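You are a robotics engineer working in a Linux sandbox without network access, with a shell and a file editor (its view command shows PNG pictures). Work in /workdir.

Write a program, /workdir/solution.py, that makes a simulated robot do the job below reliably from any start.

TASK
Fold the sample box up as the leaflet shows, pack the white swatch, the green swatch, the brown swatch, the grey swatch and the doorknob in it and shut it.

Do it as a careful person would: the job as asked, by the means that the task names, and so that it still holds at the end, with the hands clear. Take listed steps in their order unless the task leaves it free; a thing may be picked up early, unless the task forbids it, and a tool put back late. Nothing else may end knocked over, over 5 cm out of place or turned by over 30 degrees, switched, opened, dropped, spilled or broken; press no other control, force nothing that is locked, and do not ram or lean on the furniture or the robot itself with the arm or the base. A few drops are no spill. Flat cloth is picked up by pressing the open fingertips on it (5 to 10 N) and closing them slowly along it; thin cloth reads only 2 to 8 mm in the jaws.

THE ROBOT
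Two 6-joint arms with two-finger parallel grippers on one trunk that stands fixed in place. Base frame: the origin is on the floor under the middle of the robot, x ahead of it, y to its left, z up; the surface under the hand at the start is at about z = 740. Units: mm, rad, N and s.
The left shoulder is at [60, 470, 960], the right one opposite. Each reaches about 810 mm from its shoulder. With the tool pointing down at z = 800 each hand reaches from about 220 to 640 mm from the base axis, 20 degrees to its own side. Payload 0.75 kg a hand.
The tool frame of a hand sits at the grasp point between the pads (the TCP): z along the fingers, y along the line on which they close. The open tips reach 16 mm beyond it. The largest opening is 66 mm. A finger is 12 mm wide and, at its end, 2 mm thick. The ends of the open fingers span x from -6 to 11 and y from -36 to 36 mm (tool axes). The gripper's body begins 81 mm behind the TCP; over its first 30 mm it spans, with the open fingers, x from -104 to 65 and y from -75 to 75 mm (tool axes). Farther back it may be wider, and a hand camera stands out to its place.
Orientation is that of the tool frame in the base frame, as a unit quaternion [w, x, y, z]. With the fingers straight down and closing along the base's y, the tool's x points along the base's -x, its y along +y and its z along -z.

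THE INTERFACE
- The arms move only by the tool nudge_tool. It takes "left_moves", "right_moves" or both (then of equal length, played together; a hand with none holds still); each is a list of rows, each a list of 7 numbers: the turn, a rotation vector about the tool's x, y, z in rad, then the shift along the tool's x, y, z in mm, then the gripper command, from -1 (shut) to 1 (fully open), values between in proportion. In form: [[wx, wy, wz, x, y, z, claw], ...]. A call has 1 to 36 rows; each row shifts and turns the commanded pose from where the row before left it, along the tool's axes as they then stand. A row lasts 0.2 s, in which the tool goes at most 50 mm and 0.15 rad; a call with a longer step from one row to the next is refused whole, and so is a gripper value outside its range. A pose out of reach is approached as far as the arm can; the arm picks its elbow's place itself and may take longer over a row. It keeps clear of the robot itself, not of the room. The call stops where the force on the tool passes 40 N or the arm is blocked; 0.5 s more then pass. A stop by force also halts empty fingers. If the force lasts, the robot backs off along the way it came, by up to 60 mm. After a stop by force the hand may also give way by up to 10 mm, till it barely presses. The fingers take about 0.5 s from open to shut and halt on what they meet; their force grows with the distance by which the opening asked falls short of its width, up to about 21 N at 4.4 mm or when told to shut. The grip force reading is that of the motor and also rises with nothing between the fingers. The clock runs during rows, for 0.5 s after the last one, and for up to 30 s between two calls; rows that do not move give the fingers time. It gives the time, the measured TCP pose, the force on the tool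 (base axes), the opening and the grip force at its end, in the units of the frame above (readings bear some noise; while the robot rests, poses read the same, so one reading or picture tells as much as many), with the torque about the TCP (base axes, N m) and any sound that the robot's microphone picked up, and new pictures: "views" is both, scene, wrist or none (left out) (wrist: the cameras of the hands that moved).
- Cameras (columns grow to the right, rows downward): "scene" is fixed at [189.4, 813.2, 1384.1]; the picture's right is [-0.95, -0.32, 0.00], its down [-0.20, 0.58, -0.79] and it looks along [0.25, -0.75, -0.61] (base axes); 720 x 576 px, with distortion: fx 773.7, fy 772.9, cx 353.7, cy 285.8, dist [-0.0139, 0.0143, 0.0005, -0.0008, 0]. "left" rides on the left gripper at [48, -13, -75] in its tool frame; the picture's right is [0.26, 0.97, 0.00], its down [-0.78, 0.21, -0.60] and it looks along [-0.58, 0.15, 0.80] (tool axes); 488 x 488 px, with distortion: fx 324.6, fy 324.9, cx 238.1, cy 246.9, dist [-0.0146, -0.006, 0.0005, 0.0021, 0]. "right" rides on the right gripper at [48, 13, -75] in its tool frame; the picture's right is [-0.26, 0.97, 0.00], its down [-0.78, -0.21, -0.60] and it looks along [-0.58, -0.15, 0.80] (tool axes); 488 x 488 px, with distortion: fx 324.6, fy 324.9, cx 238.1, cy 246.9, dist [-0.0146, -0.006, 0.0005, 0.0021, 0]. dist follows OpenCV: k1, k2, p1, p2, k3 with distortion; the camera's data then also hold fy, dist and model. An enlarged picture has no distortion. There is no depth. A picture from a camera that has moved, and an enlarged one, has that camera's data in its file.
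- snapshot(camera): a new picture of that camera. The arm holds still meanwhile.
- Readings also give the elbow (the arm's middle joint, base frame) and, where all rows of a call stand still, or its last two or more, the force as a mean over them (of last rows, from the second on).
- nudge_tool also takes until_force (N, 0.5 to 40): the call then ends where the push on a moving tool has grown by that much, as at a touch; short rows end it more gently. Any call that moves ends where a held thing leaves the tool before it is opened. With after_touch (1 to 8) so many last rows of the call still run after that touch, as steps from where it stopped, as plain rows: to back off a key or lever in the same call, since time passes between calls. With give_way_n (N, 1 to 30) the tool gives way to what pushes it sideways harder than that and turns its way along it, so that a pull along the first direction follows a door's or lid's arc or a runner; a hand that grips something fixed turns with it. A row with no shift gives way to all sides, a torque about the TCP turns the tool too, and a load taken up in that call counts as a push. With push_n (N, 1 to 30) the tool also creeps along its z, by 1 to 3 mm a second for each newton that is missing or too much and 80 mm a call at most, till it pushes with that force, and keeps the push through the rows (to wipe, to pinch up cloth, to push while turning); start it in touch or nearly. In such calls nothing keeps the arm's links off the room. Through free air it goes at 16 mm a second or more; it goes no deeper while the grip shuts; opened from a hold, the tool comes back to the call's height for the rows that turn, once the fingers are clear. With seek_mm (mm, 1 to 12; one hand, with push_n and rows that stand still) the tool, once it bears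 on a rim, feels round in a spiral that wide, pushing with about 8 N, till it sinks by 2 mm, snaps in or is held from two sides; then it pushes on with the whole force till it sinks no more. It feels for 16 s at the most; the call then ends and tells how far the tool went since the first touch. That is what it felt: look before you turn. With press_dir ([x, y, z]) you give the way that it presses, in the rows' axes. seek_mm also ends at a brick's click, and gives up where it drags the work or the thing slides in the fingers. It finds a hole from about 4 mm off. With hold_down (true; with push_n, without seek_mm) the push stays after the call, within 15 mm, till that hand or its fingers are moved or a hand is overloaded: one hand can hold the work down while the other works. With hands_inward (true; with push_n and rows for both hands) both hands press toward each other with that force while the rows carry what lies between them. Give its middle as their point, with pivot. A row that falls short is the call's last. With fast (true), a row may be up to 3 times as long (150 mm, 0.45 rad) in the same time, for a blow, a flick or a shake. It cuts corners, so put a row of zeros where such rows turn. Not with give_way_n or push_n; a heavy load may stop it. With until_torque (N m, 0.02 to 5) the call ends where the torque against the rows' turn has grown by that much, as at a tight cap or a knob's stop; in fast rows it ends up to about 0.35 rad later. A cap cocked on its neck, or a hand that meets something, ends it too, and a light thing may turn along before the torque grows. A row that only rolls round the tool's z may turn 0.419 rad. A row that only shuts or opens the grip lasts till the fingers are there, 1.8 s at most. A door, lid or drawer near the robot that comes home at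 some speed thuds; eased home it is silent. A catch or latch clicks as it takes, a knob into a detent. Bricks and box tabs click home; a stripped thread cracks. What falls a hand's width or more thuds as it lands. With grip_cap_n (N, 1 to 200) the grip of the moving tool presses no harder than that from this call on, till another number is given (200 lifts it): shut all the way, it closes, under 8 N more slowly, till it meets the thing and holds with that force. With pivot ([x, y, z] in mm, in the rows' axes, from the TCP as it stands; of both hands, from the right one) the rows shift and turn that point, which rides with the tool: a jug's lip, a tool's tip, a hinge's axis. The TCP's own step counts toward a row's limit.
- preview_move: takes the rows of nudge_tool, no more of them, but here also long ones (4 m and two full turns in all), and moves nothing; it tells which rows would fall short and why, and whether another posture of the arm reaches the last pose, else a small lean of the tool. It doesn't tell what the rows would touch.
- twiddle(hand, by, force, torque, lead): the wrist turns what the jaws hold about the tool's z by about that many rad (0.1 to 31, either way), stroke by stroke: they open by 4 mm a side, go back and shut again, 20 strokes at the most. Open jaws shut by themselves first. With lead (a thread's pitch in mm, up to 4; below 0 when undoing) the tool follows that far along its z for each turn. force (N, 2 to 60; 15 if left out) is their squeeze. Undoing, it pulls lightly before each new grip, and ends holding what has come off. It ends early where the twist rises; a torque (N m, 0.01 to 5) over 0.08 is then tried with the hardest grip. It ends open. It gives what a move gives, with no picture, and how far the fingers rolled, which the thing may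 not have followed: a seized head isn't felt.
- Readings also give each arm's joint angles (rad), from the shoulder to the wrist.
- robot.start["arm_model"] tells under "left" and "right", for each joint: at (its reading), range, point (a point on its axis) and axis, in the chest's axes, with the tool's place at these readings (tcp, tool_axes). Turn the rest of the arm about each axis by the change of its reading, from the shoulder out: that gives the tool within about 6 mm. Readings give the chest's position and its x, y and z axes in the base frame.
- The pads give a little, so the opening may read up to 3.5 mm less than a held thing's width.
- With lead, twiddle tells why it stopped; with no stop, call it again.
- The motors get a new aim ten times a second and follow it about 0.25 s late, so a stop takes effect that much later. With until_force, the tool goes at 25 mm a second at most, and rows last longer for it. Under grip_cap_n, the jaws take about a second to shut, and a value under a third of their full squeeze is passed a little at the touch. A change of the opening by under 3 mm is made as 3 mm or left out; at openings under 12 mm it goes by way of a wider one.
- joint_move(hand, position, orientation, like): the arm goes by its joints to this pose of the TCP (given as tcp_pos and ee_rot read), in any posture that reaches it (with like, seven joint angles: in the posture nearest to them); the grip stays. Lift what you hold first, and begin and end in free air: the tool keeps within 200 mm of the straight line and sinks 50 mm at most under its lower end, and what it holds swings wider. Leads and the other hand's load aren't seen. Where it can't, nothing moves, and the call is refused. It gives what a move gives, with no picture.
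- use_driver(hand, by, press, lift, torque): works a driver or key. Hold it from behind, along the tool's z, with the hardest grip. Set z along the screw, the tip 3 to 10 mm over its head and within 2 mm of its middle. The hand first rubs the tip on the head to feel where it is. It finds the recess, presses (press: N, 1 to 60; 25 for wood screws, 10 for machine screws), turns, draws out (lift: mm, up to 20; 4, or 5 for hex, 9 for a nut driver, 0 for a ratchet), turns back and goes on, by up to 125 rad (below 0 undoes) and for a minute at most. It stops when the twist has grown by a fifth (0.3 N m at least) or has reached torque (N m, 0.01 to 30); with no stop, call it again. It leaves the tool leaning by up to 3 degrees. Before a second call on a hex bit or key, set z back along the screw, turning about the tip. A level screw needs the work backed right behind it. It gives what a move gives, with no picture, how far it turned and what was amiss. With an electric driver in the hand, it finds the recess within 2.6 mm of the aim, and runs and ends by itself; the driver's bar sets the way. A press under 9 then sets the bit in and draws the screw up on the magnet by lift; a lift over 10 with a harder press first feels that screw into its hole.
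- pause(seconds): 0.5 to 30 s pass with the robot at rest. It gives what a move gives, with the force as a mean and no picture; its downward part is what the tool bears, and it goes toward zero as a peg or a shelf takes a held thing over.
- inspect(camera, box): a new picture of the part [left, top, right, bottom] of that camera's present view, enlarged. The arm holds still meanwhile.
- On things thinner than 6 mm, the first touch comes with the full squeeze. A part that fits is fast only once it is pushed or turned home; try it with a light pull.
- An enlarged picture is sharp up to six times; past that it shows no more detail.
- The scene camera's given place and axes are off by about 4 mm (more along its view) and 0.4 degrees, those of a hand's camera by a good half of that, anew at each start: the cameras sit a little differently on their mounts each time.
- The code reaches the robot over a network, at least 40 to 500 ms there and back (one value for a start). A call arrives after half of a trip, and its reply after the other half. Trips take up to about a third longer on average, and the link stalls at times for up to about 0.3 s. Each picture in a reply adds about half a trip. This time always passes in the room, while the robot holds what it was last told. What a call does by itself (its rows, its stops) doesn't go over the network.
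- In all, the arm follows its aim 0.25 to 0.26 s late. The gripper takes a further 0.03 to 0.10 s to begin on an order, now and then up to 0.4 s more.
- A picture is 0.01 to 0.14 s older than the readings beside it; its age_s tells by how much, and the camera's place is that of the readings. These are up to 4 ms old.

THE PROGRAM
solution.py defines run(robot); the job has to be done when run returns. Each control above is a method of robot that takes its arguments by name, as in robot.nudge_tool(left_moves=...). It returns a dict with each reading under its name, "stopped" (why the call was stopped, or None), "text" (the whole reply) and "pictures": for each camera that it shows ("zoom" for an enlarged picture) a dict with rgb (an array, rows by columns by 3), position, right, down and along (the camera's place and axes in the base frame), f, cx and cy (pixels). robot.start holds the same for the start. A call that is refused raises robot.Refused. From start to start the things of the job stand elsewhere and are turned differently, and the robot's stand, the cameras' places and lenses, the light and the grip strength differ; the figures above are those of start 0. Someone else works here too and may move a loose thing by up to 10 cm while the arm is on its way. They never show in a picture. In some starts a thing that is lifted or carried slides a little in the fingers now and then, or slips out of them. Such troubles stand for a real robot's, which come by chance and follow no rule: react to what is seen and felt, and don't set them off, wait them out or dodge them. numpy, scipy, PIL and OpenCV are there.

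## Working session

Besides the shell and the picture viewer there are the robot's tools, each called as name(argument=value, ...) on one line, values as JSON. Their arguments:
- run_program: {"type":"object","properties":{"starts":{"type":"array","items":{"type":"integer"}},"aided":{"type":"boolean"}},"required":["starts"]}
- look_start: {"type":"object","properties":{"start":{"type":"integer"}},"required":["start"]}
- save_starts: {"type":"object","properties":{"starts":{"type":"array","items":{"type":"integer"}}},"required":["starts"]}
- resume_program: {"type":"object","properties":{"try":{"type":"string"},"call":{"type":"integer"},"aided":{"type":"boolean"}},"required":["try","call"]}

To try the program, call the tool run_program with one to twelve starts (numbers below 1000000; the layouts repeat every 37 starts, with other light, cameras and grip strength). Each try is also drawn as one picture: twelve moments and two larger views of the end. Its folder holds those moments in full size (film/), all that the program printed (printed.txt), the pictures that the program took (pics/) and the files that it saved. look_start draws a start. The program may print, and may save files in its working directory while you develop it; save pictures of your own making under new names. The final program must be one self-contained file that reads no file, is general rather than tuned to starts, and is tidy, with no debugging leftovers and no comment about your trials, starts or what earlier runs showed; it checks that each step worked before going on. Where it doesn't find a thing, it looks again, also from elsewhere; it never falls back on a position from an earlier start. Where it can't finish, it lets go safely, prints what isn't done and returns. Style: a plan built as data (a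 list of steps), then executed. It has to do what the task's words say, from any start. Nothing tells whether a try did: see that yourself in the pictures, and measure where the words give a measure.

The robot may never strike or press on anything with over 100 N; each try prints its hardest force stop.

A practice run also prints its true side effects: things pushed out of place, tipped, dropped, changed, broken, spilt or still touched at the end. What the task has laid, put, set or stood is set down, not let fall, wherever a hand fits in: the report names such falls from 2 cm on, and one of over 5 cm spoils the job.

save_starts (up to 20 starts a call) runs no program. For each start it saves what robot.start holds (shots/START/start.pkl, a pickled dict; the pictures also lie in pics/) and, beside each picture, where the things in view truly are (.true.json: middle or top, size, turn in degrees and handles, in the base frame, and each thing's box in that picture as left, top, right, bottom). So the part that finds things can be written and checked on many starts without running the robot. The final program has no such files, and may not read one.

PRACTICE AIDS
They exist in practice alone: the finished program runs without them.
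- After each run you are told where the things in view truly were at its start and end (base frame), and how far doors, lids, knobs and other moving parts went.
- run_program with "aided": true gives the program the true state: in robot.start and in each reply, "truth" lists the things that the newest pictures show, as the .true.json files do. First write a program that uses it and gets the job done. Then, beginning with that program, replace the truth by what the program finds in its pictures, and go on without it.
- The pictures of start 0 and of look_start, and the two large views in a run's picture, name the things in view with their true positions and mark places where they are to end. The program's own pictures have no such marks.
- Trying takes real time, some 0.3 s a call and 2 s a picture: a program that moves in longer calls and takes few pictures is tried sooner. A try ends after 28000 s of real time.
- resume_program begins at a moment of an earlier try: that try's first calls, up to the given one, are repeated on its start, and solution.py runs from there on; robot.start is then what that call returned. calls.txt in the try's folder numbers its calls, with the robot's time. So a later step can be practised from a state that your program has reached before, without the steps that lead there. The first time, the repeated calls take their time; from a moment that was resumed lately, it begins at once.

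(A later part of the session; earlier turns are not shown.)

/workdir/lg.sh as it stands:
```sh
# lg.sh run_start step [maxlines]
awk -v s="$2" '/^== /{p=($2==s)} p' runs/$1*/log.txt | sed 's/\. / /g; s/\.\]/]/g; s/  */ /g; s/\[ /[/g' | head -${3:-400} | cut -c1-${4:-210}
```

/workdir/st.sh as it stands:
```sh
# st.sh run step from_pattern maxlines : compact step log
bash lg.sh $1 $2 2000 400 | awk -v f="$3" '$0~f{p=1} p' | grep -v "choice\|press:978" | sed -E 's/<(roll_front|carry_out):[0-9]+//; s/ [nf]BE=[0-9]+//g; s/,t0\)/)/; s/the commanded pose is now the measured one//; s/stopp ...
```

run_program(starts=[155,156,157,158,159,160,161,162,163,164,165,166], aided=true)

```text
start 155: the program ran to its end; ended at 1632 s after 699 calls; force stops 0; side effects: none; picture: runs/081_start155/film.png
truly, at the start (base frame, mm): sample box middle [375.0, 135.0, 741.0], turned 178.0 degrees; white swatch middle [315.0, 421.0, 749.0], turned 129.0 degrees; sample box inside top [375.0, 133.0, 743.0], turned 178.0 degrees; green swatch middle [500.0, 414.0, 749.0], turned -176.0 degrees; brown swatch middle [602.0, 372.0, 749.0], turned -60.0 degrees; grey swatch middle [359.0, -320.0, 749.0], turned 139.0 degrees; doorknob middle [386.0, -410.0, 751.0], turned -94.0 degrees; sample box inner wall middle [381.0, 309.0, 741.0], turned to -0.0 degrees (shut 90.0, open 0.0); sample box wall top middle [380.0, 281.0, 741.0], turned to -0.0 degrees (shut 90.0, open 0.0); sample box right back ear middle [239.0, 23.0, 741.0], turned to 0.0 degrees (shut 90.0, open 0.0); sample box front wall middle [379.0, 252.0, 741.0], turned to -0.0 degrees (shut 90.0, open 0.0); sample box left front ear middle [511.0, 248.0, 741.0], turned to -0.0 degrees (shut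 90.0, open 0.0); sample box right lid wing middle [245.0, -93.0, 741.0], turned to 0.0 degrees (shut 90.0, open 0.0); sample box back wall middle [371.0, 18.0, 741.0], turned to -0.0 degrees (shut 90.0, open 0.0); sample box lid middle [367.0, -94.0, 741.0], turned to 0.0 degrees (shut 90.0, open 0.0); sample box right side middle [243.0, 140.0, 741.0], turned to 0.0 degrees (shut 90.0, open 0.0)
truly, at the end (base frame, mm): sample box middle [402.0, -12.0, 741.0], turned 179.0 degrees; sample box right back ear middle [323.0, -99.0, 767.0], turned to 90.6 degrees (shut 90.0, open 0.0); sample box back wall middle [401.0, -104.0, 767.0], turned to 87.6 degrees (shut 90.0, open 0.0); sample box wall top middle [403.0, 77.0, 793.0], turned to 90.2 degrees (shut 90.0, open 0.0); sample box front wall middle [403.0, 80.0, 767.0], turned to 89.4 degrees (shut 90.0, open 0.0); sample box lid flap middle [403.0, 69.0, 774.0], turned to 88.1 degrees (shut 90.0, open 0.0); sample box right lid wing middle [302.0, -14.0, 774.0], turned to 94.3 degrees (shut 90.0, open 0.0); sample box lid middle [402.0, -19.0, 794.0], turned to 91.4 degrees (shut 90.0, open 0.0); sample box right side middle [295.0, -11.0, 767.0], turned to 89.3 degrees (shut 90.0, open 0.0)
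truly, parts that move: sample box inner wall turns from 90 (shut) to 0 (open) degrees: -0 at the start, -0.2 to 109.9 on the way, 89 at the end; sample box wall top turns from 90 (shut) to 0 (open) degrees: -0 at the start, -0.1 to 107.8 on the way, 90.2 at the end; sample box right back ear turns from 90 (shut) to 0 (open) degrees: 0 at the start, 0 to 154.9 on the way, 90.6 at the end; sample box front wall turns from 90 (shut) to 0 (open) degrees: -0 at the start, -0.3 to 90.6 on the way, 89.4 at the end; sample box left front ear turns from 90 (shut) to 0 (open) degrees: -0 at the start, -0.1 to 132.8 on the way, 89.6 at the end; sample box right lid wing turns from 90 (shut) to 0 (open) degrees: 0 at the start, 0 to 161.1 on the way, 94.3 at the end; sample box back wall turns from 90 (shut) to 0 (open) degrees: -0 at the start, -0.6 to 90.5 on the way, 87.6 at the end; sample box lid turns from 90 (shut) to 0 (open) degrees: 0 at the start, -0.8 to 91.4 on the way, 91.4 at the end
The box is folded, packed and shut.

start 156: the program ran to its end; ended at 1852 s after 775 calls; force stops 1, the hardest at 40 N; side effects: none; picture: runs/081_start156/film.png
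truly, at the start (base frame, mm): sample box middle [357.0, 136.0, 741.0], turned 176.0 degrees; white swatch middle [247.0, 486.0, 749.0], turned -103.0 degrees; sample box inside top [357.0, 134.0, 743.0], turned 176.0 degrees; green swatch middle [412.0, 421.0, 749.0], turned -150.0 degrees; brown swatch middle [593.0, 480.0, 749.0], turned 63.0 degrees; grey swatch middle [526.0, -340.0, 749.0], turned 113.0 degrees; doorknob middle [285.0, -276.0, 751.0], turned -86.0 degrees; sample box inner wall middle [370.0, 310.0, 741.0], turned to -0.0 degrees (shut 90.0, open 0.0); sample box wall top middle [368.0, 282.0, 741.0], turned to -0.0 degrees (shut 90.0, open 0.0); sample box front wall middle [366.0, 253.0, 741.0], turned to -0.0 degrees (shut 90.0, open 0.0); sample box right front ear middle [234.0, 263.0, 741.0], turned to -0.0 degrees (shut 90.0, open 0.0); sample box lid middle [340.0, -92.0, 741.0], turned to 0.0 degrees (shut 90.0, open 0.0); sample box right lid wing middle [218.0, -87.0, 741.0], turned to 0.0 degrees (shut 90.0, open 0.0); sample box back wall middle [348.0, 19.0, 741.0], turned to -0.0 degrees (shut 90.0, open 0.0); sample box right back ear middle [217.0, 30.0, 741.0], turned to 0.0 degrees (shut 90.0, open 0.0); sample box left front ear middle [498.0, 243.0, 741.0], turned to -0.0 degrees (shut 90.0, open 0.0)
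truly, at the end (base frame, mm): sample box right back ear middle [327.0, -99.0, 767.0], turned to 90.3 degrees (shut 90.0, open 0.0); sample box back wall middle [405.0, -101.0, 767.0], turned to 89.9 degrees (shut 90.0, open 0.0); sample box right front ear middle [324.0, 77.0, 767.0], turned to 89.6 degrees (shut 90.0, open 0.0); sample box wall top middle [402.0, 79.0, 793.0], turned to 90.3 degrees (shut 90.0, open 0.0); sample box front wall middle [401.0, 82.0, 767.0], turned to 89.4 degrees (shut 90.0, open 0.0); sample box lid flap middle [402.0, 72.0, 771.0], turned to 89.8 degrees (shut 90.0, open 0.0); sample box right lid wing middle [303.0, -13.0, 772.0], turned to 96.3 degrees (shut 90.0, open 0.0); sample box lid middle [403.0, -15.0, 792.0], turned to 90.4 degrees (shut 90.0, open 0.0); sample box right side middle [296.0, -12.0, 767.0], turned to 89.2 degrees (shut 90.0, open 0.0)
truly, parts that move: sample box inner wall turns from 90 (shut) to 0 (open) degrees: -0 at the start, -0.2 to 109.2 on the way, 88.9 at the end; sample box wall top turns from 90 (shut) to 0 (open) degrees: -0 at the start, -0.1 to 108.1 on the way, 90.3 at the end; sample box front wall turns from 90 (shut) to 0 (open) degrees: -0 at the start, -4 to 91.1 on the way, 89.4 at the end; sample box right front ear turns from 90 (shut) to 0 (open) degrees: -0 at the start, -0.1 to 132.7 on the way, 89.6 at the end; sample box lid turns from 90 (shut) to 0 (open) degrees: 0 at the start, -0.6 to 90.4 on the way, 90.4 at the end; sample box right lid wing turns from 90 (shut) to 0 (open) degrees: 0 at the start, 0 to 163 on the way, 96.3 at the end; sample box back wall turns from 90 (shut) to 0 (open) degrees: -0 at the start, -0.9 to 90.5 on the way, 89.9 at the end; sample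 box right back ear turns from 90 (shut) to 0 (open) degrees: 0 at the start, 0 to 155.3 on the way, 90.3 at the end
Trying to raise the near side wall: the left hand met something hard.
The box is folded, packed and shut.

start 157: the program ran to its end; ended at 1518 s after 727 calls; force stops 0; side effects: none; picture: runs/081_start157/film.png
truly, at the start (base frame, mm): sample box middle [418.0, 69.0, 741.0], turned -178.0 degrees; white swatch middle [328.0, 387.0, 749.0], turned 37.0 degrees; sample box inside top [418.0, 67.0, 743.0], turned -178.0 degrees; green swatch middle [433.0, 349.0, 749.0], turned 82.0 degrees; brown swatch middle [596.0, 301.0, 749.0], turned -135.0 degrees; grey swatch middle [558.0, -346.0, 749.0], turned -106.0 degrees; doorknob middle [336.0, -402.0, 751.0], turned 68.0 degrees; sample box right back ear middle [290.0, -51.0, 741.0], turned to 0.0 degrees (shut 90.0, open 0.0); sample box inner wall middle [413.0, 244.0, 741.0], turned to -0.0 degrees (shut 90.0, open 0.0); sample box wall top middle [414.0, 215.0, 741.0], turned to -0.0 degrees (shut 90.0, open 0.0); sample box right lid wing middle [303.0, -167.0, 741.0], turned to 0.0 degrees (shut 90.0, open 0.0); sample box front wall middle [415.0, 186.0, 741.0], turned to -0.0 degrees (shut 90.0, open 0.0); sample box right side middle [286.0, 65.0, 741.0], turned to 0.0 degrees (shut 90.0, open 0.0); sample box back wall middle [422.0, -48.0, 741.0], turned to -0.0 degrees (shut 90.0, open 0.0); sample box right front ear middle [283.0, 183.0, 741.0], turned to -0.0 degrees (shut 90.0, open 0.0); sample box lid middle [425.0, -160.0, 741.0], turned to 0.0 degrees (shut 90.0, open 0.0)
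truly, at the end (base frame, mm): sample box middle [399.0, -12.0, 741.0], turned 180.0 degrees; white swatch middle [446.0, 18.0, 752.0], turned 0.0 degrees; green swatch middle [355.0, 19.0, 752.0], turned 0.0 degrees; brown swatch middle [287.0, 505.0, 749.0], turned 89.0 degrees; grey swatch middle [419.0, -462.0, 749.0], turned 0.0 degrees; doorknob middle [524.0, -417.0, 751.0], turned 68.0 degrees; sample box lid flap middle [398.0, -284.0, 888.0], turned to 69.1 degrees (shut 90.0, open 0.0); sample box right lid wing middle [299.0, -209.0, 837.0], turned to 96.4 degrees (shut 90.0, open 0.0); sample box lid middle [399.0, -217.0, 819.0], turned to -0.7 degrees (shut 90.0, open 0.0); sample box left lid wing middle [499.0, -209.0, 837.0], turned to 93.9 degrees (shut 90.0, open 0.0); sample box back wall middle [399.0, -124.0, 756.0], turned to 34.6 degrees (shut 90.0, open 0.0); sample box wall top middle [399.0, 77.0, 793.0], turned to 90.4 degrees (shut 90.0, open 0.0); sample box inner wall middle [399.0, 73.0, 767.0], turned to 88.8 degrees (shut 90.0, open 0.0); sample box left back ear middle [477.0, -99.0, 767.0], turned to 90.9 degrees (shut 90.0, open 0.0); sample box left front ear middle [476.0, 77.0, 767.0], turned to 89.6 degrees (shut 90.0, open 0.0)
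truly, parts that move: sample box right back ear turns from 90 (shut) to 0 (open) degrees: 0 at the start, -1.3 to 154.9 on the way, 90.7 at the end; sample box inner wall turns from 90 (shut) to 0 (open) degrees: -0 at the start, -1.3 to 109.4 on the way, 88.8 at the end; sample box wall top turns from 90 (shut) to 0 (open) degrees: -0 at the start, -0.1 to 111.9 on the way, 90.4 at the end; sample box right lid wing turns from 90 (shut) to 0 (open) degrees: 0 at the start, 0 to 164.4 on the way, 96.4 at the end; sample box front wall turns from 90 (shut) to 0 (open) degrees: -0 at the start, -1.8 to 90.6 on the way, 89.4 at the end; sample box right side turns from 90 (shut) to 0 (open) degrees: 0 at the start, 0 to 134.9 on the way, 89.3 at the end; sample box back wall turns from 90 (shut) to 0 (open) degrees: -0 at the start, -0.7 to 34.6 on the way, 34.6 at the end; sample box right front ear turns from 90 (shut) to 0 (open) degrees: -0 at the start, -2 to 132.2 on the way, 89.6 at the end
Trying to pack the brown swatch: the brown swatch is not where it was.
Trying to pack the brown swatch: the brown swatch is not where it was.
Trying to pack the brown swatch: the brown swatch is not where it was.
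Trying to pack the brown swatch: the brown swatch is not where it was.
Trying to pack the brown swatch: the brown swatch is not where it was.
Not done: pack the brown swatch; pack the grey swatch; pack the doorknob; shut the lid

start 158: the program ran to its end; ended at 1562 s after 742 calls; force stops 0; side effects: none; picture: runs/081_start158/film.png
truly, at the start (base frame, mm): sample box middle [416.0, 82.0, 741.0], turned 152.0 degrees; white swatch middle [298.0, 438.0, 749.0], turned 47.0 degrees; sample box inside top [415.0, 80.0, 743.0], turned 152.0 degrees; green swatch middle [250.0, 271.0, 749.0], turned 71.0 degrees; brown swatch middle [483.0, 398.0, 749.0], turned -129.0 degrees; grey swatch middle [582.0, -405.0, 749.0], turned -110.0 degrees; doorknob middle [272.0, -370.0, 751.0], turned -65.0 degrees; sample box right front ear middle [353.0, 247.0, 741.0], turned to -0.0 degrees (shut 90.0, open 0.0); sample box lid middle [310.0, -122.0, 741.0], turned to 0.0 degrees (shut 90.0, open 0.0); sample box right side middle [299.0, 143.0, 741.0], turned to 0.0 degrees (shut 90.0, open 0.0); sample box back wall middle [362.0, -22.0, 741.0], turned to -0.0 degrees (shut 90.0, open 0.0); sample box front wall middle [470.0, 186.0, 741.0], turned to -0.0 degrees (shut 90.0, open 0.0); sample box left lid wing middle [417.0, -181.0, 741.0], turned to 0.0 degrees (shut 90.0, open 0.0); sample box wall top middle [483.0, 211.0, 741.0], turned to -0.0 degrees (shut 90.0, open 0.0); sample box lid flap middle [260.0, -217.0, 741.0], turned to 0.0 degrees (shut 90.0, open 0.0); sample box right lid wing middle [200.0, -68.0, 741.0], turned to 0.0 degrees (shut 90.0, open 0.0)
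truly, at the end (base frame, mm): sample box middle [394.0, -7.0, 741.0], turned 180.0 degrees; sample box back wall middle [394.0, -100.0, 767.0], turned to 87.5 degrees (shut 90.0, open 0.0); sample box wall top middle [394.0, 81.0, 793.0], turned to 89.9 degrees (shut 90.0, open 0.0); sample box front wall middle [394.0, 84.0, 767.0], turned to 89.4 degrees (shut 90.0, open 0.0); sample box lid flap middle [394.0, 73.0, 775.0], turned to 88.1 degrees (shut 90.0, open 0.0); sample box inner wall middle [394.0, 77.0, 767.0], turned to 89.3 degrees (shut 90.0, open 0.0); sample box right lid wing middle [294.0, -11.0, 774.0], turned to 96.6 degrees (shut 90.0, open 0.0); sample box lid middle [394.0, -15.0, 794.0], turned to 91.4 degrees (shut 90.0, open 0.0); sample box right side middle [287.0, -7.0, 767.0], turned to 89.2 degrees (shut 90.0, open 0.0)
truly, parts that move: sample box right front ear turns from 90 (shut) to 0 (open) degrees: -0 at the start, -2.8 to 132.1 on the way, 89.6 at the end; sample box lid turns from 90 (shut) to 0 (open) degrees: 0 at the start, -0.7 to 91.4 on the way, 91.4 at the end; sample box right side turns from 90 (shut) to 0 (open) degrees: 0 at the start, 0 to 135.2 on the way, 89.2 at the end; sample box back wall turns from 90 (shut) to 0 (open) degrees: -0 at the start, -0.5 to 90.5 on the way, 87.5 at the end; sample box front wall turns from 90 (shut) to 0 (open) degrees: -0 at the start, -2.6 to 90.5 on the way, 89.4 at the end; sample box left lid wing turns from 90 (shut) to 0 (open) degrees: 0 at the start, 0 to 162 on the way, 94.5 at the end; sample box wall top turns from 90 (shut) to 0 (open) degrees: -0 at the start, -0.1 to 105.8 on the way, 89.9 at the end; sample box lid flap turns from 90 (shut) to 0 (open) degrees: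 0 at the start, 0 to 125.7 on the way, 88.1 at the end
Trying to see that the green swatch is out of the way: the green swatch is not where it was.
The box is folded, packed and shut.

start 159: the program ran to its end; ended at 1465 s after 722 calls; force stops 0; side effects: none; picture: runs/081_start159/film.png
truly, at the start (base frame, mm): sample box middle [347.0, 74.0, 741.0], turned -157.0 degrees; white swatch middle [297.0, 373.0, 749.0], turned 42.0 degrees; sample box inside top [348.0, 72.0, 743.0], turned -157.0 degrees; green swatch middle [485.0, 502.0, 749.0], turned -179.0 degrees; brown swatch middle [479.0, 406.0, 749.0], turned -169.0 degrees; grey swatch middle [357.0, -329.0, 749.0], turned -137.0 degrees; doorknob middle [248.0, -372.0, 751.0], turned -160.0 degrees; sample box back wall middle [392.0, -34.0, 741.0], turned to -0.0 degrees (shut 90.0, open 0.0); sample box right back ear middle [270.0, -85.0, 741.0], turned to 0.0 degrees (shut 90.0, open 0.0); sample box lid middle [435.0, -138.0, 741.0], turned to 0.0 degrees (shut 90.0, open 0.0); sample box right side middle [225.0, 23.0, 741.0], turned to 0.0 degrees (shut 90.0, open 0.0); sample box right lid wing middle [324.0, -188.0, 741.0], turned to 0.0 degrees (shut 90.0, open 0.0); sample box left back ear middle [514.0, 17.0, 741.0], turned to 0.0 degrees (shut 90.0, open 0.0); sample box left side middle [469.0, 124.0, 741.0], turned to 0.0 degrees (shut 90.0, open 0.0); sample box left lid wing middle [549.0, -94.0, 741.0], turned to 0.0 degrees (shut 90.0, open 0.0); sample box front wall middle [302.0, 182.0, 741.0], turned to -0.0 degrees (shut 90.0, open 0.0)
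truly, at the end (base frame, mm): sample box inside top [406.0, -15.0, 743.0], turned 180.0 degrees; sample box right back ear middle [327.0, -101.0, 767.0], turned to 89.6 degrees (shut 90.0, open 0.0); sample box back wall middle [405.0, -105.0, 767.0], turned to 90.0 degrees (shut 90.0, open 0.0); sample box wall top middle [407.0, 76.0, 793.0], turned to 89.8 degrees (shut 90.0, open 0.0); sample box front wall middle [407.0, 79.0, 767.0], turned to 89.4 degrees (shut 90.0, open 0.0); sample box inner wall middle [407.0, 72.0, 767.0], turned to 89.4 degrees (shut 90.0, open 0.0); sample box lid flap middle [407.0, 68.0, 765.0], turned to 88.0 degrees (shut 90.0, open 0.0); sample box right lid wing middle [306.0, -15.0, 769.0], turned to 95.9 degrees (shut 90.0, open 0.0); sample box lid middle [406.0, -18.0, 789.0], turned to 92.2 degrees (shut 90.0, open 0.0); sample box right side middle [299.0, -12.0, 767.0], turned to 89.5 degrees (shut 90.0, open 0.0)
truly, parts that move: sample box back wall turns from 90 (shut) to 0 (open) degrees: -0 at the start, -0.8 to 90.5 on the way, 90 at the end; sample box right back ear turns from 90 (shut) to 0 (open) degrees: 0 at the start, -2.8 to 154.7 on the way, 89.6 at the end; sample box lid turns from 90 (shut) to 0 (open) degrees: 0 at the start, -0.8 to 92.2 on the way, 92.2 at the end; sample box right side turns from 90 (shut) to 0 (open) degrees: 0 at the start, 0 to 135.2 on the way, 89.5 at the end; sample box right lid wing turns from 90 (shut) to 0 (open) degrees: 0 at the start, 0 to 164.9 on the way, 95.9 at the end; sample box left back ear turns from 90 (shut) to 0 (open) degrees: 0 at the start, 0 to 154.7 on the way, 89.6 at the end; sample box left side turns from 90 (shut) to 0 (open) degrees: 0 at the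 start, 0 to 128.6 on the way, 89.5 at the end; sample box left lid wing turns from 90 (shut) to 0 (open) degrees: 0 at the start, 0 to 159.4 on the way, 93.2 at the end
The box is folded, packed and shut.

start 160: the program ran to its end; ended at 1730 s after 780 calls; force stops 0; side effects: none; picture: runs/081_start160/film.png
truly, at the start (base frame, mm): sample box middle [489.0, 51.0, 741.0], turned 161.0 degrees; white swatch middle [454.0, 350.0, 749.0], turned -45.0 degrees; sample box inside top [489.0, 49.0, 743.0], turned 161.0 degrees; green swatch middle [363.0, 464.0, 749.0], turned -105.0 degrees; brown swatch middle [560.0, 413.0, 749.0], turned 32.0 degrees; grey swatch middle [668.0, -374.0, 749.0], turned 164.0 degrees; doorknob middle [405.0, -400.0, 751.0], turned -79.0 degrees; sample box right front ear middle [402.0, 204.0, 741.0], turned to -0.0 degrees (shut 90.0, open 0.0); sample box right side middle [364.0, 93.0, 741.0], turned to 0.0 degrees (shut 90.0, open 0.0); sample box right lid wing middle [299.0, -130.0, 741.0], turned to 0.0 degrees (shut 90.0, open 0.0); sample box front wall middle [527.0, 162.0, 741.0], turned to -0.0 degrees (shut 90.0, open 0.0); sample box wall top middle [536.0, 189.0, 741.0], turned to -0.0 degrees (shut 90.0, open 0.0); sample box inner wall middle [545.0, 216.0, 741.0], turned to -0.0 degrees (shut 90.0, open 0.0); sample box right back ear middle [327.0, -17.0, 741.0], turned to 0.0 degrees (shut 90.0, open 0.0); sample box lid middle [415.0, -166.0, 741.0], turned to 0.0 degrees (shut 90.0, open 0.0); sample box back wall middle [452.0, -60.0, 741.0], turned to -0.0 degrees (shut 90.0, open 0.0)
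truly, at the end (base frame, mm): sample box inside top [406.0, -13.0, 743.0], turned 177.0 degrees; sample box right back ear middle [324.0, -96.0, 767.0], turned to 89.7 degrees (shut 90.0, open 0.0); sample box back wall middle [402.0, -103.0, 767.0], turned to 89.9 degrees (shut 90.0, open 0.0); sample box right front ear middle [333.0, 80.0, 767.0], turned to 89.6 degrees (shut 90.0, open 0.0); sample box wall top middle [411.0, 77.0, 792.0], turned to 90.9 degrees (shut 90.0, open 0.0); sample box front wall middle [411.0, 80.0, 767.0], turned to 89.4 degrees (shut 90.0, open 0.0); sample box inner wall middle [410.0, 73.0, 767.0], turned to 88.3 degrees (shut 90.0, open 0.0); sample box lid flap middle [410.0, 69.0, 765.0], turned to 87.9 degrees (shut 90.0, open 0.0); sample box lid middle [406.0, -17.0, 789.0], turned to 92.3 degrees (shut 90.0, open 0.0); sample box right lid wing middle [307.0, -10.0, 769.0], turned to 96.0 degrees (shut 90.0, open 0.0); sample box right side middle [300.0, -7.0, 767.0], turned to 89.5 degrees (shut 90.0, open 0.0)
truly, parts that move: sample box right front ear turns from 90 (shut) to 0 (open) degrees: -0 at the start, -0.3 to 132 on the way, 89.6 at the end; sample box right side turns from 90 (shut) to 0 (open) degrees: 0 at the start, 0 to 132.9 on the way, 89.5 at the end; sample box right lid wing turns from 90 (shut) to 0 (open) degrees: 0 at the start, 0 to 163.4 on the way, 96 at the end; sample box front wall turns from 90 (shut) to 0 (open) degrees: -0 at the start, -3 to 90.6 on the way, 89.4 at the end; sample box wall top turns from 90 (shut) to 0 (open) degrees: -0 at the start, -0.1 to 110.4 on the way, 90.9 at the end; sample box inner wall turns from 90 (shut) to 0 (open) degrees: -0 at the start, -1.4 to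 109.9 on the way, 88.3 at the end; sample box right back ear turns from 90 (shut) to 0 (open) degrees: 0 at the start, -0.2 to 154.8 on the way, 89.7 at the end; sample box lid turns from 90 (shut) to 0 (open) degrees: 0 at the start, -3.8 to 92.3 on the way, 92.3 at the end
Trying to raise the back wall and the lid: the back wall has not stayed up.
Trying to raise the back wall and the lid: the fingers have missed the card.
Trying to shut the lid: there is no way to reach the place.
The box is folded, packed and shut.

start 161: the program ran to its end; ended at 1594 s after 680 calls; force stops 0; side effects: none; picture: runs/081_start161/film.png
truly, at the start (base frame, mm): sample box middle [411.0, 78.0, 741.0], turned 174.0 degrees; white swatch middle [613.0, 299.0, 749.0], turned -159.0 degrees; sample box inside top [410.0, 76.0, 743.0], turned 174.0 degrees; brown swatch middle [697.0, 458.0, 749.0], turned 86.0 degrees; grey swatch middle [537.0, -316.0, 749.0], turned 67.0 degrees; doorknob middle [365.0, -399.0, 751.0], turned 82.0 degrees; sample box right lid wing middle [265.0, -140.0, 741.0], turned to 0.0 degrees (shut 90.0, open 0.0); sample box right back ear middle [267.0, -24.0, 741.0], turned to 0.0 degrees (shut 90.0, open 0.0); sample box lid middle [386.0, -150.0, 741.0], turned to 0.0 degrees (shut 90.0, open 0.0); sample box back wall middle [398.0, -39.0, 741.0], turned to -0.0 degrees (shut 90.0, open 0.0); sample box right side middle [279.0, 92.0, 741.0], turned to 0.0 degrees (shut 90.0, open 0.0); sample box lid flap middle [375.0, -257.0, 741.0], turned to 0.0 degrees (shut 90.0, open 0.0); sample box left lid wing middle [507.0, -166.0, 741.0], turned to 0.0 degrees (shut 90.0, open 0.0); sample box left back ear middle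 [529.0, -52.0, 741.0], turned to 0.0 degrees (shut 90.0, open 0.0); sample box right front ear middle [292.0, 209.0, 741.0], turned to -0.0 degrees (shut 90.0, open 0.0); sample box left side middle [542.0, 64.0, 741.0], turned to 0.0 degrees (shut 90.0, open 0.0)
truly, at the end (base frame, mm): sample box middle [398.0, -5.0, 741.0], turned -179.0 degrees; sample box right back ear middle [321.0, -95.0, 767.0], turned to 90.4 degrees (shut 90.0, open 0.0); sample box back wall middle [399.0, -98.0, 767.0], turned to 87.5 degrees (shut 90.0, open 0.0); sample box wall top middle [396.0, 83.0, 793.0], turned to 90.4 degrees (shut 90.0, open 0.0); sample box front wall middle [396.0, 87.0, 767.0], turned to 89.4 degrees (shut 90.0, open 0.0); sample box lid flap middle [396.0, 75.0, 775.0], turned to 88.4 degrees (shut 90.0, open 0.0); sample box right lid wing middle [297.0, -10.0, 775.0], turned to 93.4 degrees (shut 90.0, open 0.0); sample box lid middle [398.0, -12.0, 795.0], turned to 91.1 degrees (shut 90.0, open 0.0); sample box right side middle [291.0, -7.0, 767.0], turned to 89.3 degrees (shut 90.0, open 0.0)
truly, parts that move: sample box right lid wing turns from 90 (shut) to 0 (open) degrees: 0 at the start, 0 to 161 on the way, 93.4 at the end; sample box right back ear turns from 90 (shut) to 0 (open) degrees: 0 at the start, -1.2 to 154.6 on the way, 90.4 at the end; sample box lid turns from 90 (shut) to 0 (open) degrees: 0 at the start, -0.7 to 91.1 on the way, 91.1 at the end; sample box back wall turns from 90 (shut) to 0 (open) degrees: -0 at the start, -0.6 to 90.5 on the way, 87.5 at the end; sample box right side turns from 90 (shut) to 0 (open) degrees: 0 at the start, 0 to 134.9 on the way, 89.3 at the end; sample box lid flap turns from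 90 (shut) to 0 (open) degrees: 0 at the start, 0 to 126.9 on the way, 88.4 at the end; sample box left lid wing turns from 90 (shut) to 0 (open) degrees: 0 at the start, 0 to 163.6 on the way, 95.9 at the end; sample box left back ear turns from 90 (shut) to 0 (open) degrees: 0 at the start, 0 to 154.5 on the way, 90.2 at the end
Trying to pack the brown swatch: the left arm cannot follow its path.
The box is folded, packed and shut.

start 162: the program ran to its end; ended at 1401 s after 696 calls; force stops 0; side effects: none; picture: runs/081_start162/film.png
truly, at the start (base frame, mm): sample box middle [403.0, 16.0, 741.0], turned 163.0 degrees; white swatch middle [396.0, 282.0, 749.0], turned 152.0 degrees; sample box inside top [402.0, 15.0, 743.0], turned 163.0 degrees; green swatch middle [334.0, 420.0, 749.0], turned -68.0 degrees; brown swatch middle [582.0, 312.0, 749.0], turned -23.0 degrees; grey swatch middle [678.0, -449.0, 749.0], turned -2.0 degrees; doorknob middle [516.0, -387.0, 751.0], turned -126.0 degrees; sample box back wall middle [368.0, -96.0, 741.0], turned to -0.0 degrees (shut 90.0, open 0.0); sample box lid middle [334.0, -202.0, 741.0], turned to 0.0 degrees (shut 90.0, open 0.0); sample box right back ear middle [242.0, -56.0, 741.0], turned to 0.0 degrees (shut 90.0, open 0.0); sample box right lid wing middle [217.0, -169.0, 741.0], turned to 0.0 degrees (shut 90.0, open 0.0); sample box left back ear middle [494.0, -134.0, 741.0], turned to 0.0 degrees (shut 90.0, open 0.0); sample box right side middle [276.0, 56.0, 741.0], turned to 0.0 degrees (shut 90.0, open 0.0); sample box right front ear middle [311.0, 168.0, 741.0], turned to -0.0 degrees (shut 90.0, open 0.0); sample box inner wall middle [454.0, 183.0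, 741.0], turned to -0.0 degrees (shut 90.0, open 0.0); sample box left lid wing middle [450.0, -242.0, 741.0], turned to 0.0 degrees (shut 90.0, open 0.0)
truly, at the end (base frame, mm): sample box middle [403.0, -18.0, 741.0], turned 179.0 degrees; sample box right back ear middle [323.0, -104.0, 767.0], turned to 90.0 degrees (shut 90.0, open 0.0); sample box back wall middle [401.0, -110.0, 767.0], turned to 87.5 degrees (shut 90.0, open 0.0); sample box right front ear middle [328.0, 72.0, 767.0], turned to 89.6 degrees (shut 90.0, open 0.0); sample box wall top middle [405.0, 71.0, 793.0], turned to 90.4 degrees (shut 90.0, open 0.0); sample box front wall middle [405.0, 74.0, 767.0], turned to 89.4 degrees (shut 90.0, open 0.0); sample box lid flap middle [405.0, 63.0, 775.0], turned to 88.2 degrees (shut 90.0, open 0.0); sample box inner wall middle [405.0, 67.0, 767.0], turned to 88.8 degrees (shut 90.0, open 0.0); sample box right lid wing middle [303.0, -19.0, 775.0], turned to 96.3 degrees (shut 90.0, open 0.0); sample box lid middle [403.0, -25.0, 794.0], turned to 91.3 degrees (shut 90.0, open 0.0); sample box right side middle [296.0, -15.0, 767.0], turned to 89.3 degrees (shut 90.0, open 0.0)
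truly, parts that move: sample box back wall turns from 90 (shut) to 0 (open) degrees: -0 at the start, -0.5 to 90.5 on the way, 87.5 at the end; sample box lid turns from 90 (shut) to 0 (open) degrees: 0 at the start, -0.8 to 91.3 on the way, 91.3 at the end; sample box right back ear turns from 90 (shut) to 0 (open) degrees: 0 at the start, -1 to 155.1 on the way, 90 at the end; sample box right lid wing turns from 90 (shut) to 0 (open) degrees: 0 at the start, 0 to 164.1 on the way, 96.3 at the end; sample box left back ear turns from 90 (shut) to 0 (open) degrees: 0 at the start, -4.9 to 155.3 on the way, 90.1 at the end; sample box right side turns from 90 (shut) to 0 (open) degrees: 0 at the start, 0 to 133.5 on the way, 89.3 at the end; sample box right front ear turns from 90 (shut) to 0 (open) degrees: -0 at the start, -1 to 132.3 on the way, 89.6 at the end; sample box inner wall turns from 90 (shut) to 0 (open) degrees: -0 at the start, -1.4 to 109.3 on the way, 88.8 at the end
The box is folded, packed and shut.

start 163: the program ran to its end; ended at 1769 s after 792 calls; force stops 0; side effects: none; picture: runs/081_start163/film.png
truly, at the start (base frame, mm): sample box middle [388.0, 27.0, 741.0], turned -151.0 degrees; white swatch middle [551.0, 411.0, 749.0], turned 169.0 degrees; sample box inside top [389.0, 26.0, 743.0], turned -151.0 degrees; green swatch middle [509.0, 305.0, 749.0], turned 60.0 degrees; brown swatch middle [404.0, 490.0, 749.0], turned -108.0 degrees; grey swatch middle [334.0, -377.0, 749.0], turned -45.0 degrees; doorknob middle [505.0, -394.0, 751.0], turned 142.0 degrees; sample box right back ear middle [329.0, -139.0, 741.0], turned to 0.0 degrees (shut 90.0, open 0.0); sample box right side middle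 [272.0, -37.0, 741.0], turned to 0.0 degrees (shut 90.0, open 0.0); sample box back wall middle [445.0, -75.0, 741.0], turned to -0.0 degrees (shut 90.0, open 0.0); sample box inner wall middle [304.0, 180.0, 741.0], turned to -0.0 degrees (shut 90.0, open 0.0); sample box right lid wing middle [394.0, -235.0, 741.0], turned to 0.0 degrees (shut 90.0, open 0.0); sample box wall top middle [317.0, 155.0, 741.0], turned to -0.0 degrees (shut 90.0, open 0.0); sample box front wall middle [331.0, 130.0, 741.0], turned to -0.0 degrees (shut 90.0, open 0.0); sample box left front ear middle [447.0, 194.0, 741.0], turned to -0.0 degrees (shut 90.0, open 0.0); sample box lid middle [499.0, -173.0, 741.0], turned to 0.0 degrees (shut 90.0, open 0.0)
truly, at the end (base frame, mm): sample box middle [398.0, -13.0, 741.0], turned 179.0 degrees; sample box right back ear middle [319.0, -100.0, 767.0], turned to 89.4 degrees (shut 90.0, open 0.0); sample box back wall middle [397.0, -106.0, 767.0], turned to 87.6 degrees (shut 90.0, open 0.0); sample box wall top middle [399.0, 76.0, 793.0], turned to 90.0 degrees (shut 90.0, open 0.0); sample box front wall middle [399.0, 79.0, 767.0], turned to 89.4 degrees (shut 90.0, open 0.0); sample box lid flap middle [399.0, 67.0, 768.0], turned to 86.4 degrees (shut 90.0, open 0.0); sample box right lid wing middle [298.0, -16.0, 771.0], turned to 94.9 degrees (shut 90.0, open 0.0); sample box lid middle [398.0, -20.0, 791.0], turned to 93.3 degrees (shut 90.0, open 0.0); sample box right side middle [291.0, -11.0, 767.0], turned to 89.5 degrees (shut 90.0, open 0.0)
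truly, parts that move: sample box right back ear turns from 90 (shut) to 0 (open) degrees: 0 at the start, -0.9 to 154.7 on the way, 89.4 at the end; sample box right side turns from 90 (shut) to 0 (open) degrees: 0 at the start, 0 to 134.3 on the way, 89.5 at the end; sample box back wall turns from 90 (shut) to 0 (open) degrees: -0 at the start, -0.6 to 90.5 on the way, 87.6 at the end; sample box inner wall turns from 90 (shut) to 0 (open) degrees: -0 at the start, -1.3 to 109.2 on the way, 89.2 at the end; sample box right lid wing turns from 90 (shut) to 0 (open) degrees: 0 at the start, 0 to 161.8 on the way, 94.9 at the end; sample box wall top turns from 90 (shut) to 0 (open) degrees: -0 at the start, -0.1 to 109.8 on the way, 90 at the end; sample box front wall turns from 90 (shut) to 0 (open) degrees: -0 at the start, -2.3 to 90.6 on the way, 89.4 at the end; sample box left front ear turns from 90 (shut) to 0 (open) degrees: -0 at the start, -0.5 to 131.8 on the way, 89.6 at the end
Trying to raise the first side wall: the far side does not stay up.
The box is folded, packed and shut.

start 164: the program ran to its end; ended at 1628 s after 723 calls; force stops 0; side effects: none; picture: runs/081_start164/film.png
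truly, at the start (base frame, mm): sample box middle [425.0, -66.0, 741.0], turned 171.0 degrees; white swatch middle [402.0, 326.0, 749.0], turned 107.0 degrees; sample box inside top [425.0, -68.0, 743.0], turned 171.0 degrees; green swatch middle [539.0, 330.0, 749.0], turned 141.0 degrees; brown swatch middle [491.0, 231.0, 749.0], turned -160.0 degrees; grey swatch middle [347.0, -542.0, 749.0], turned -1.0 degrees; doorknob middle [459.0, -584.0, 751.0], turned -50.0 degrees; sample box lid middle [388.0, -292.0, 741.0], turned to 0.0 degrees (shut 90.0, open 0.0); sample box back wall middle [406.0, -182.0, 741.0], turned to -0.0 degrees (shut 90.0, open 0.0); sample box right front ear middle [315.0, 71.0, 741.0], turned to -0.0 degrees (shut 90.0, open 0.0); sample box right lid wing middle [267.0, -276.0, 741.0], turned to 0.0 degrees (shut 90.0, open 0.0); sample box wall top middle [450.0, 78.0, 741.0], turned to -0.0 degrees (shut 90.0, open 0.0); sample box lid flap middle [370.0, -398.0, 741.0], turned to 0.0 degrees (shut 90.0, open 0.0); sample box inner wall middle [454.0, 106.0, 741.0], turned to -0.0 degrees (shut 90.0, open 0.0); sample box front wall middle [445.0, 50.0, 741.0], turned to -0.0 degrees (shut 90.0, open 0.0); sample box left lid wing middle [508.0, -316.0, 741.0], turned to 0.0 degrees (shut 90.0, open 0.0)
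truly, at the end (base frame, mm): sample box right back ear middle [326.0, -100.0, 767.0], turned to 90.4 degrees (shut 90.0, open 0.0); sample box back wall middle [404.0, -104.0, 767.0], turned to 89.9 degrees (shut 90.0, open 0.0); sample box wall top middle [405.0, 77.0, 793.0], turned to 90.4 degrees (shut 90.0, open 0.0); sample box front wall middle [405.0, 80.0, 767.0], turned to 89.4 degrees (shut 90.0, open 0.0); sample box lid flap middle [405.0, 69.0, 770.0], turned to 89.8 degrees (shut 90.0, open 0.0); sample box right lid wing middle [305.0, -13.0, 772.0], turned to 95.6 degrees (shut 90.0, open 0.0); sample box lid middle [405.0, -17.0, 792.0], turned to 90.3 degrees (shut 90.0, open 0.0); sample box right side middle [298.0, -11.0, 767.0], turned to 89.2 degrees (shut 90.0, open 0.0)
truly, parts that move: sample box lid turns from 90 (shut) to 0 (open) degrees: 0 at the start, -0.6 to 90.3 on the way, 90.3 at the end; sample box back wall turns from 90 (shut) to 0 (open) degrees: -0 at the start, -0.8 to 90.5 on the way, 89.9 at the end; sample box right front ear turns from 90 (shut) to 0 (open) degrees: -0 at the start, -3.4 to 132.1 on the way, 89.6 at the end; sample box right lid wing turns from 90 (shut) to 0 (open) degrees: 0 at the start, 0 to 164.1 on the way, 95.6 at the end; sample box wall top turns from 90 (shut) to 0 (open) degrees: -0 at the start, -0.1 to 110.9 on the way, 90.4 at the end; sample box lid flap turns from 90 (shut) to 0 (open) degrees: 0 at the start, 0 to 124.2 on the way, 89.8 at the end; sample box inner wall turns from 90 (shut) to 0 (open) degrees: -0 at the start, -1.3 to 109.5 on the way, 88.8 at the end; sample box front wall turns from 90 (shut) to 0 (open) degrees: -0 at the start, -1.7 to 90.5 on the way, 89.4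 at the end
Trying to pack the white swatch: something slipped out of the left hand.
The box is folded, packed and shut.

start 165: the program ran to its end; ended at 1556 s after 745 calls; force stops 1, the hardest at 46 N; side effects: none; picture: runs/081_start165/film.png
truly, at the start (base frame, mm): sample box middle [458.0, -19.0, 741.0], turned -179.0 degrees; white swatch middle [418.0, 391.0, 749.0], turned 132.0 degrees; sample box inside top [458.0, -20.0, 743.0], turned -179.0 degrees; green swatch middle [637.0, 257.0, 749.0], turned 26.0 degrees; brown swatch middle [619.0, 448.0, 749.0], turned 170.0 degrees; grey swatch middle [321.0, -448.0, 749.0], turned 26.0 degrees; doorknob middle [287.0, -359.0, 751.0], turned -81.0 degrees; sample box right back ear middle [328.0, -138.0, 741.0], turned to 0.0 degrees (shut 90.0, open 0.0); sample box right side middle [326.0, -21.0, 741.0], turned to 0.0 degrees (shut 90.0, open 0.0); sample box back wall middle [460.0, -136.0, 741.0], turned to -0.0 degrees (shut 90.0, open 0.0); sample box right lid wing middle [341.0, -254.0, 741.0], turned to 0.0 degrees (shut 90.0, open 0.0); sample box lid middle [463.0, -248.0, 741.0], turned to 0.0 degrees (shut 90.0, open 0.0); sample box right front ear middle [324.0, 96.0, 741.0], turned to -0.0 degrees (shut 90.0, open 0.0); sample box front wall middle [456.0, 99.0, 741.0], turned to -0.0 degrees (shut 90.0, open 0.0); sample box left back ear middle [592.0, -133.0, 741.0], turned to 0.0 degrees (shut 90.0, open 0.0); sample box inner wall middle [455.0, 156.0, 741.0], turned to -0.0 degrees (shut 90.0, open 0.0)
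truly, at the end (base frame, mm): sample box middle [396.0, -12.0, 741.0], turned 179.0 degrees; sample box right back ear middle [316.0, -99.0, 767.0], turned to 89.4 degrees (shut 90.0, open 0.0); sample box back wall middle [394.0, -105.0, 767.0], turned to 87.5 degrees (shut 90.0, open 0.0); sample box wall top middle [397.0, 76.0, 793.0], turned to 90.3 degrees (shut 90.0, open 0.0); sample box front wall middle [397.0, 79.0, 767.0], turned to 89.4 degrees (shut 90.0, open 0.0); sample box lid flap middle [397.0, 68.0, 774.0], turned to 87.9 degrees (shut 90.0, open 0.0); sample box right lid wing middle [296.0, -14.0, 774.0], turned to 96.3 degrees (shut 90.0, open 0.0); sample box lid middle [395.0, -20.0, 794.0], turned to 91.6 degrees (shut 90.0, open 0.0); sample box right side middle [289.0, -11.0, 767.0], turned to 89.3 degrees (shut 90.0, open 0.0)
truly, parts that move: sample box right back ear turns from 90 (shut) to 0 (open) degrees: 0 at the start, -1.3 to 154.5 on the way, 89.4 at the end; sample box right side turns from 90 (shut) to 0 (open) degrees: 0 at the start, 0 to 134.4 on the way, 89.3 at the end; sample box back wall turns from 90 (shut) to 0 (open) degrees: -0 at the start, -0.9 to 90.5 on the way, 87.5 at the end; sample box right lid wing turns from 90 (shut) to 0 (open) degrees: 0 at the start, 0 to 165.1 on the way, 96.3 at the end; sample box lid turns from 90 (shut) to 0 (open) degrees: 0 at the start, -0.7 to 91.6 on the way, 91.6 at the end; sample box right front ear turns from 90 (shut) to 0 (open) degrees: -0 at the start, -1.3 to 131.5 on the way, 89.6 at the end; sample box front wall turns from 90 (shut) to 0 (open) degrees: -0 at the start, -0.9 to 90.6 on the way, 89.4 at the end; sample box left back ear turns from 90 (shut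) to 0 (open) degrees: 0 at the start, 0 to 153.9 on the way, 90.1 at the end
Trying to see that the white swatch is out of the way: the white swatch is not where it was.
Trying to fold in the near wing: the right hand met something hard.
The box is folded, packed and shut.

start 166: the program ran to its end; ended at 1520 s after 676 calls; force stops 0; side effects: none; picture: runs/081_start166/film.png
truly, at the start (base frame, mm): sample box middle [405.0, 181.0, 741.0], turned -176.0 degrees; white swatch middle [286.0, 532.0, 749.0], turned 45.0 degrees; sample box inside top [405.0, 179.0, 743.0], turned -176.0 degrees; green swatch middle [470.0, 532.0, 749.0], turned -21.0 degrees; brown swatch middle [335.0, 440.0, 749.0], turned 11.0 degrees; grey swatch middle [298.0, -364.0, 749.0], turned -107.0 degrees; doorknob middle [387.0, -272.0, 751.0], turned 79.0 degrees; sample box right back ear middle [280.0, 57.0, 741.0], turned to 0.0 degrees (shut 90.0, open 0.0); sample box right lid wing middle [297.0, -59.0, 741.0], turned to 0.0 degrees (shut 90.0, open 0.0); sample box back wall middle [412.0, 64.0, 741.0], turned to -0.0 degrees (shut 90.0, open 0.0); sample box lid middle [419.0, -48.0, 741.0], turned to 0.0 degrees (shut 90.0, open 0.0); sample box right side middle [273.0, 173.0, 741.0], turned to 0.0 degrees (shut 90.0, open 0.0); sample box lid flap middle [425.0, -155.0, 741.0], turned to 0.0 degrees (shut 90.0, open 0.0); sample box left lid wing middle [541.0, -44.0, 741.0], turned to 0.0 degrees (shut 90.0, open 0.0); sample box left back ear middle [544.0, 73.0, 741.0], turned to 0.0 degrees (shut 90.0, open 0.0); sample box inner wall middle [394.0, 355.0, 741.0], turned to -0.0 degrees (shut 90.0, open 0.0)
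truly, at the end (base frame, mm): sample box middle [403.0, -9.0, 741.0], turned -179.0 degrees; sample box right back ear middle [326.0, -97.0, 767.0], turned to 90.6 degrees (shut 90.0, open 0.0); sample box back wall middle [404.0, -101.0, 767.0], turned to 87.6 degrees (shut 90.0, open 0.0); sample box wall top middle [403.0, 80.0, 793.0], turned to 90.3 degrees (shut 90.0, open 0.0); sample box front wall middle [403.0, 83.0, 767.0], turned to 89.4 degrees (shut 90.0, open 0.0); sample box lid flap middle [403.0, 71.0, 773.0], turned to 87.8 degrees (shut 90.0, open 0.0); sample box right lid wing middle [303.0, -13.0, 774.0], turned to 95.5 degrees (shut 90.0, open 0.0); sample box lid middle [404.0, -16.0, 793.0], turned to 91.8 degrees (shut 90.0, open 0.0); sample box right side middle [297.0, -10.0, 767.0], turned to 89.3 degrees (shut 90.0, open 0.0)
truly, parts that move: sample box right back ear turns from 90 (shut) to 0 (open) degrees: 0 at the start, -3.1 to 155.1 on the way, 90.6 at the end; sample box right lid wing turns from 90 (shut) to 0 (open) degrees: 0 at the start, 0 to 163.5 on the way, 95.5 at the end; sample box back wall turns from 90 (shut) to 0 (open) degrees: -0 at the start, -1.1 to 90.5 on the way, 87.6 at the end; sample box lid turns from 90 (shut) to 0 (open) degrees: 0 at the start, -0.7 to 91.8 on the way, 91.8 at the end; sample box right side turns from 90 (shut) to 0 (open) degrees: 0 at the start, 0 to 136 on the way, 89.3 at the end; sample box lid flap turns from 90 (shut) to 0 (open) degrees: 0 at the start, 0 to 125.8 on the way, 87.8 at the end; sample box left lid wing turns from 90 (shut) to 0 (open) degrees: 0 at the start, 0 to 159.6 on the way, 92.1 at the end; sample box left back ear turns from 90 (shut) to 0 (open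) degrees: 0 at the start, 0 to 154.6 on the way, 90.6 at the end
The box is folded, packed and shut.
```

```bash
cd /workdir; cp sol.py sol_ctx16a.py; for r in runs/081_start*; do n=$(basename $r); echo $n $(bash st.sh $n 15 squeeze 300 | grep "squeeze:\|release_front:\|wait\|click" | tail -8 | grep -o " T=[0-9]*\|click" | tr '\n' ' ') "|" $(bash lg.sh $n 15 400 300 | grep "stand_front:" | head -3 | grep -o " F=[0-9]*" | tr '\n' ' '); done; bash lg.sh 081_start157 22 60 200 | grep -v "steer" | cut -c1-200 | head -40
```

```text
081_start155 T=72 T=78 T=78 T=79 T=79 T=79 click click T=90 | F=86 F=91
081_start156 T=72 T=77 T=78 T=79 click click | F=88 F=91
081_start157 T=73 click click T=80 T=80 T=80 T=80 T=90 | F=86 F=90
081_start158 T=72 T=72 T=76 T=77 click click T=90 | F=32 F=85 F=90
081_start159 T=73 click click T=80 T=79 T=79 T=90 | F=33 F=86 F=91
081_start160 T=72 T=77 T=78 T=79 T=80 click click T=91 | F=86 F=90
081_start161 T=80 click click T=82 T=82 T=82 T=82 | F=32 F=84 F=90
081_start162 T=72 T=79 click click T=80 T=80 T=90 | F=87 F=90
081_start163 T=73 T=79 click click T=80 T=79 T=90 | F=87 F=91
081_start164 T=72 T=79 click click T=80 T=80 T=80 T=80 T=90 | F=84 F=90
081_start165 T=72 T=78 T=79 T=80 click click T=90 | F=88 F=91
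081_start166 T=73 click click T=80 T=80 T=90 | F=33 F=84 F=91
== 22 pack the brown swatch t1404 c679 box(399,-12,0,t0) nS=89 fS=89 nFE=90 fFE=90 nBE=91 fBE=91 F=89 T=90 I=89 B=35 nW=96 fW=94 LF=69
 carry brown swatch left (0, -20, 0, 0) [348 -52 270]
 confirm#124 l NOT brown swatch [285 504]brown(287,505,749 y89.0 t0)
!!! Trying to pack the brown swatch: the brown swatch is not where it was confirm:2129<carry:2174<pack:2273<carry_out:2365 c681
 see#125 s ok n126 w0 [-0.4 0.9 0.3] T 86/90~9
 choice view:1171<survey:1191 l (20, 0, 320) c1
 see#126 l ok n140 w0 [-0.2 1.3 0.3] T 86/90~9
 choice view:1171<survey:1191 r (10, 0, 320) c0
 see#127 r ok n108 w0 [0.7 -0.1 0.2] T 86/90~9 B 31/35~1 L 3/-1~2
 choice view:1171<view_table:2101 l (10, 0, 340) c0
 things#128 l brown s0.18 d[-1 -0.7] y1
 things#129 l 
 carry brown swatch left (0, -20, 0, 0) [348 -53 270]
 confirm#130 l NOT brown swatch [286 504]brown(287,505,749 y89.0 t0)
!!! Trying to pack the brown swatch: the brown swatch is not where it was confirm:2129<carry:2174<pack:2273<carry_out:2365 c692
 see#131 s ok n125 w0 [-0.1 0.7 0.3] nBE 93/91~11 T 86/90~10 B 32/35~3 L 2/-1~4 LF 66/69~7
 choice view:1171<survey:1191 l (20, 0, 320) c1
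 see#132 l ok n137 w0 [-0.1 0.5 0.3] T 86/90~10 L 3/-1~3 LF 66/69~7
 choice view:1171<survey:1191 r (10, 0, 320) c0
 see#133 r ok n108 w0 [0.9 -0 0.2] T 86/90~10 B 31/35~1 L 4/-1~2 LF 66/69~7
 choice view:1171<view_table:2101 l (10, 0, 340) c0
 things#134 l brown s0.18 d[-1 -0.7] y0
 things#135 l 
 carry brown swatch left (0, -20, 0, 0) [348 -53 270]
 confirm#136 l NOT brown swatch [286 504]brown(287,505,749 y89.0 t0)
!!! Trying to pack the brown swatch: the brown swatch is not where it was confirm:2129<carry:2174<pack:2273<carry_out:2365 c703
 see#137 s ok n128 w0 [0.2 0.8 0.3] nBE 93/91~12 fBE 94/91~8 T 86/90~11 B 31/35~3 L 3/-1~4 LF 65/69~9
 choice view:1171<survey:1191 l (20, 0, 320) c1
 see#138 l ok n147 w0 [0.3 0.4 0.3] T 86/90~11 L 3/-1~3 LF 65/69~9
 choice view:1171<survey:1191 r (10, 0, 320) c0
 see#139 r ok n109 w0 [1 -0.1 0.3] T 86/90~11 B 31/35~1 L 4/-1~2 LF 65/69~9
 choice view:1171<view_table:2101 l (10, 0, 340) c0
 things#140 l brown s0.18 d[-1 -1] y1
 things#141 l 
 carry brown swatch left (0, -20, 0, 0) [348 -53 270]
 confirm#142 l NOT brown swatch [286 504]brown(287,505,749 y89.0 t0)
!!! Trying to pack the brown swatch: the brown swatch is not where it was confirm:2129<carry:2174<pack:2273<carry_out:2365 c714
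 see#143 s ok n132 w0 [0.6 0.6 0.3] nBE 94/91~12 fBE 94/91~8 T 86/90~12 B 31/35~3 L 3/-1~4 LF 63/69~10
 choice view:1171<survey:1191 l (20, 0, 320) c1
```

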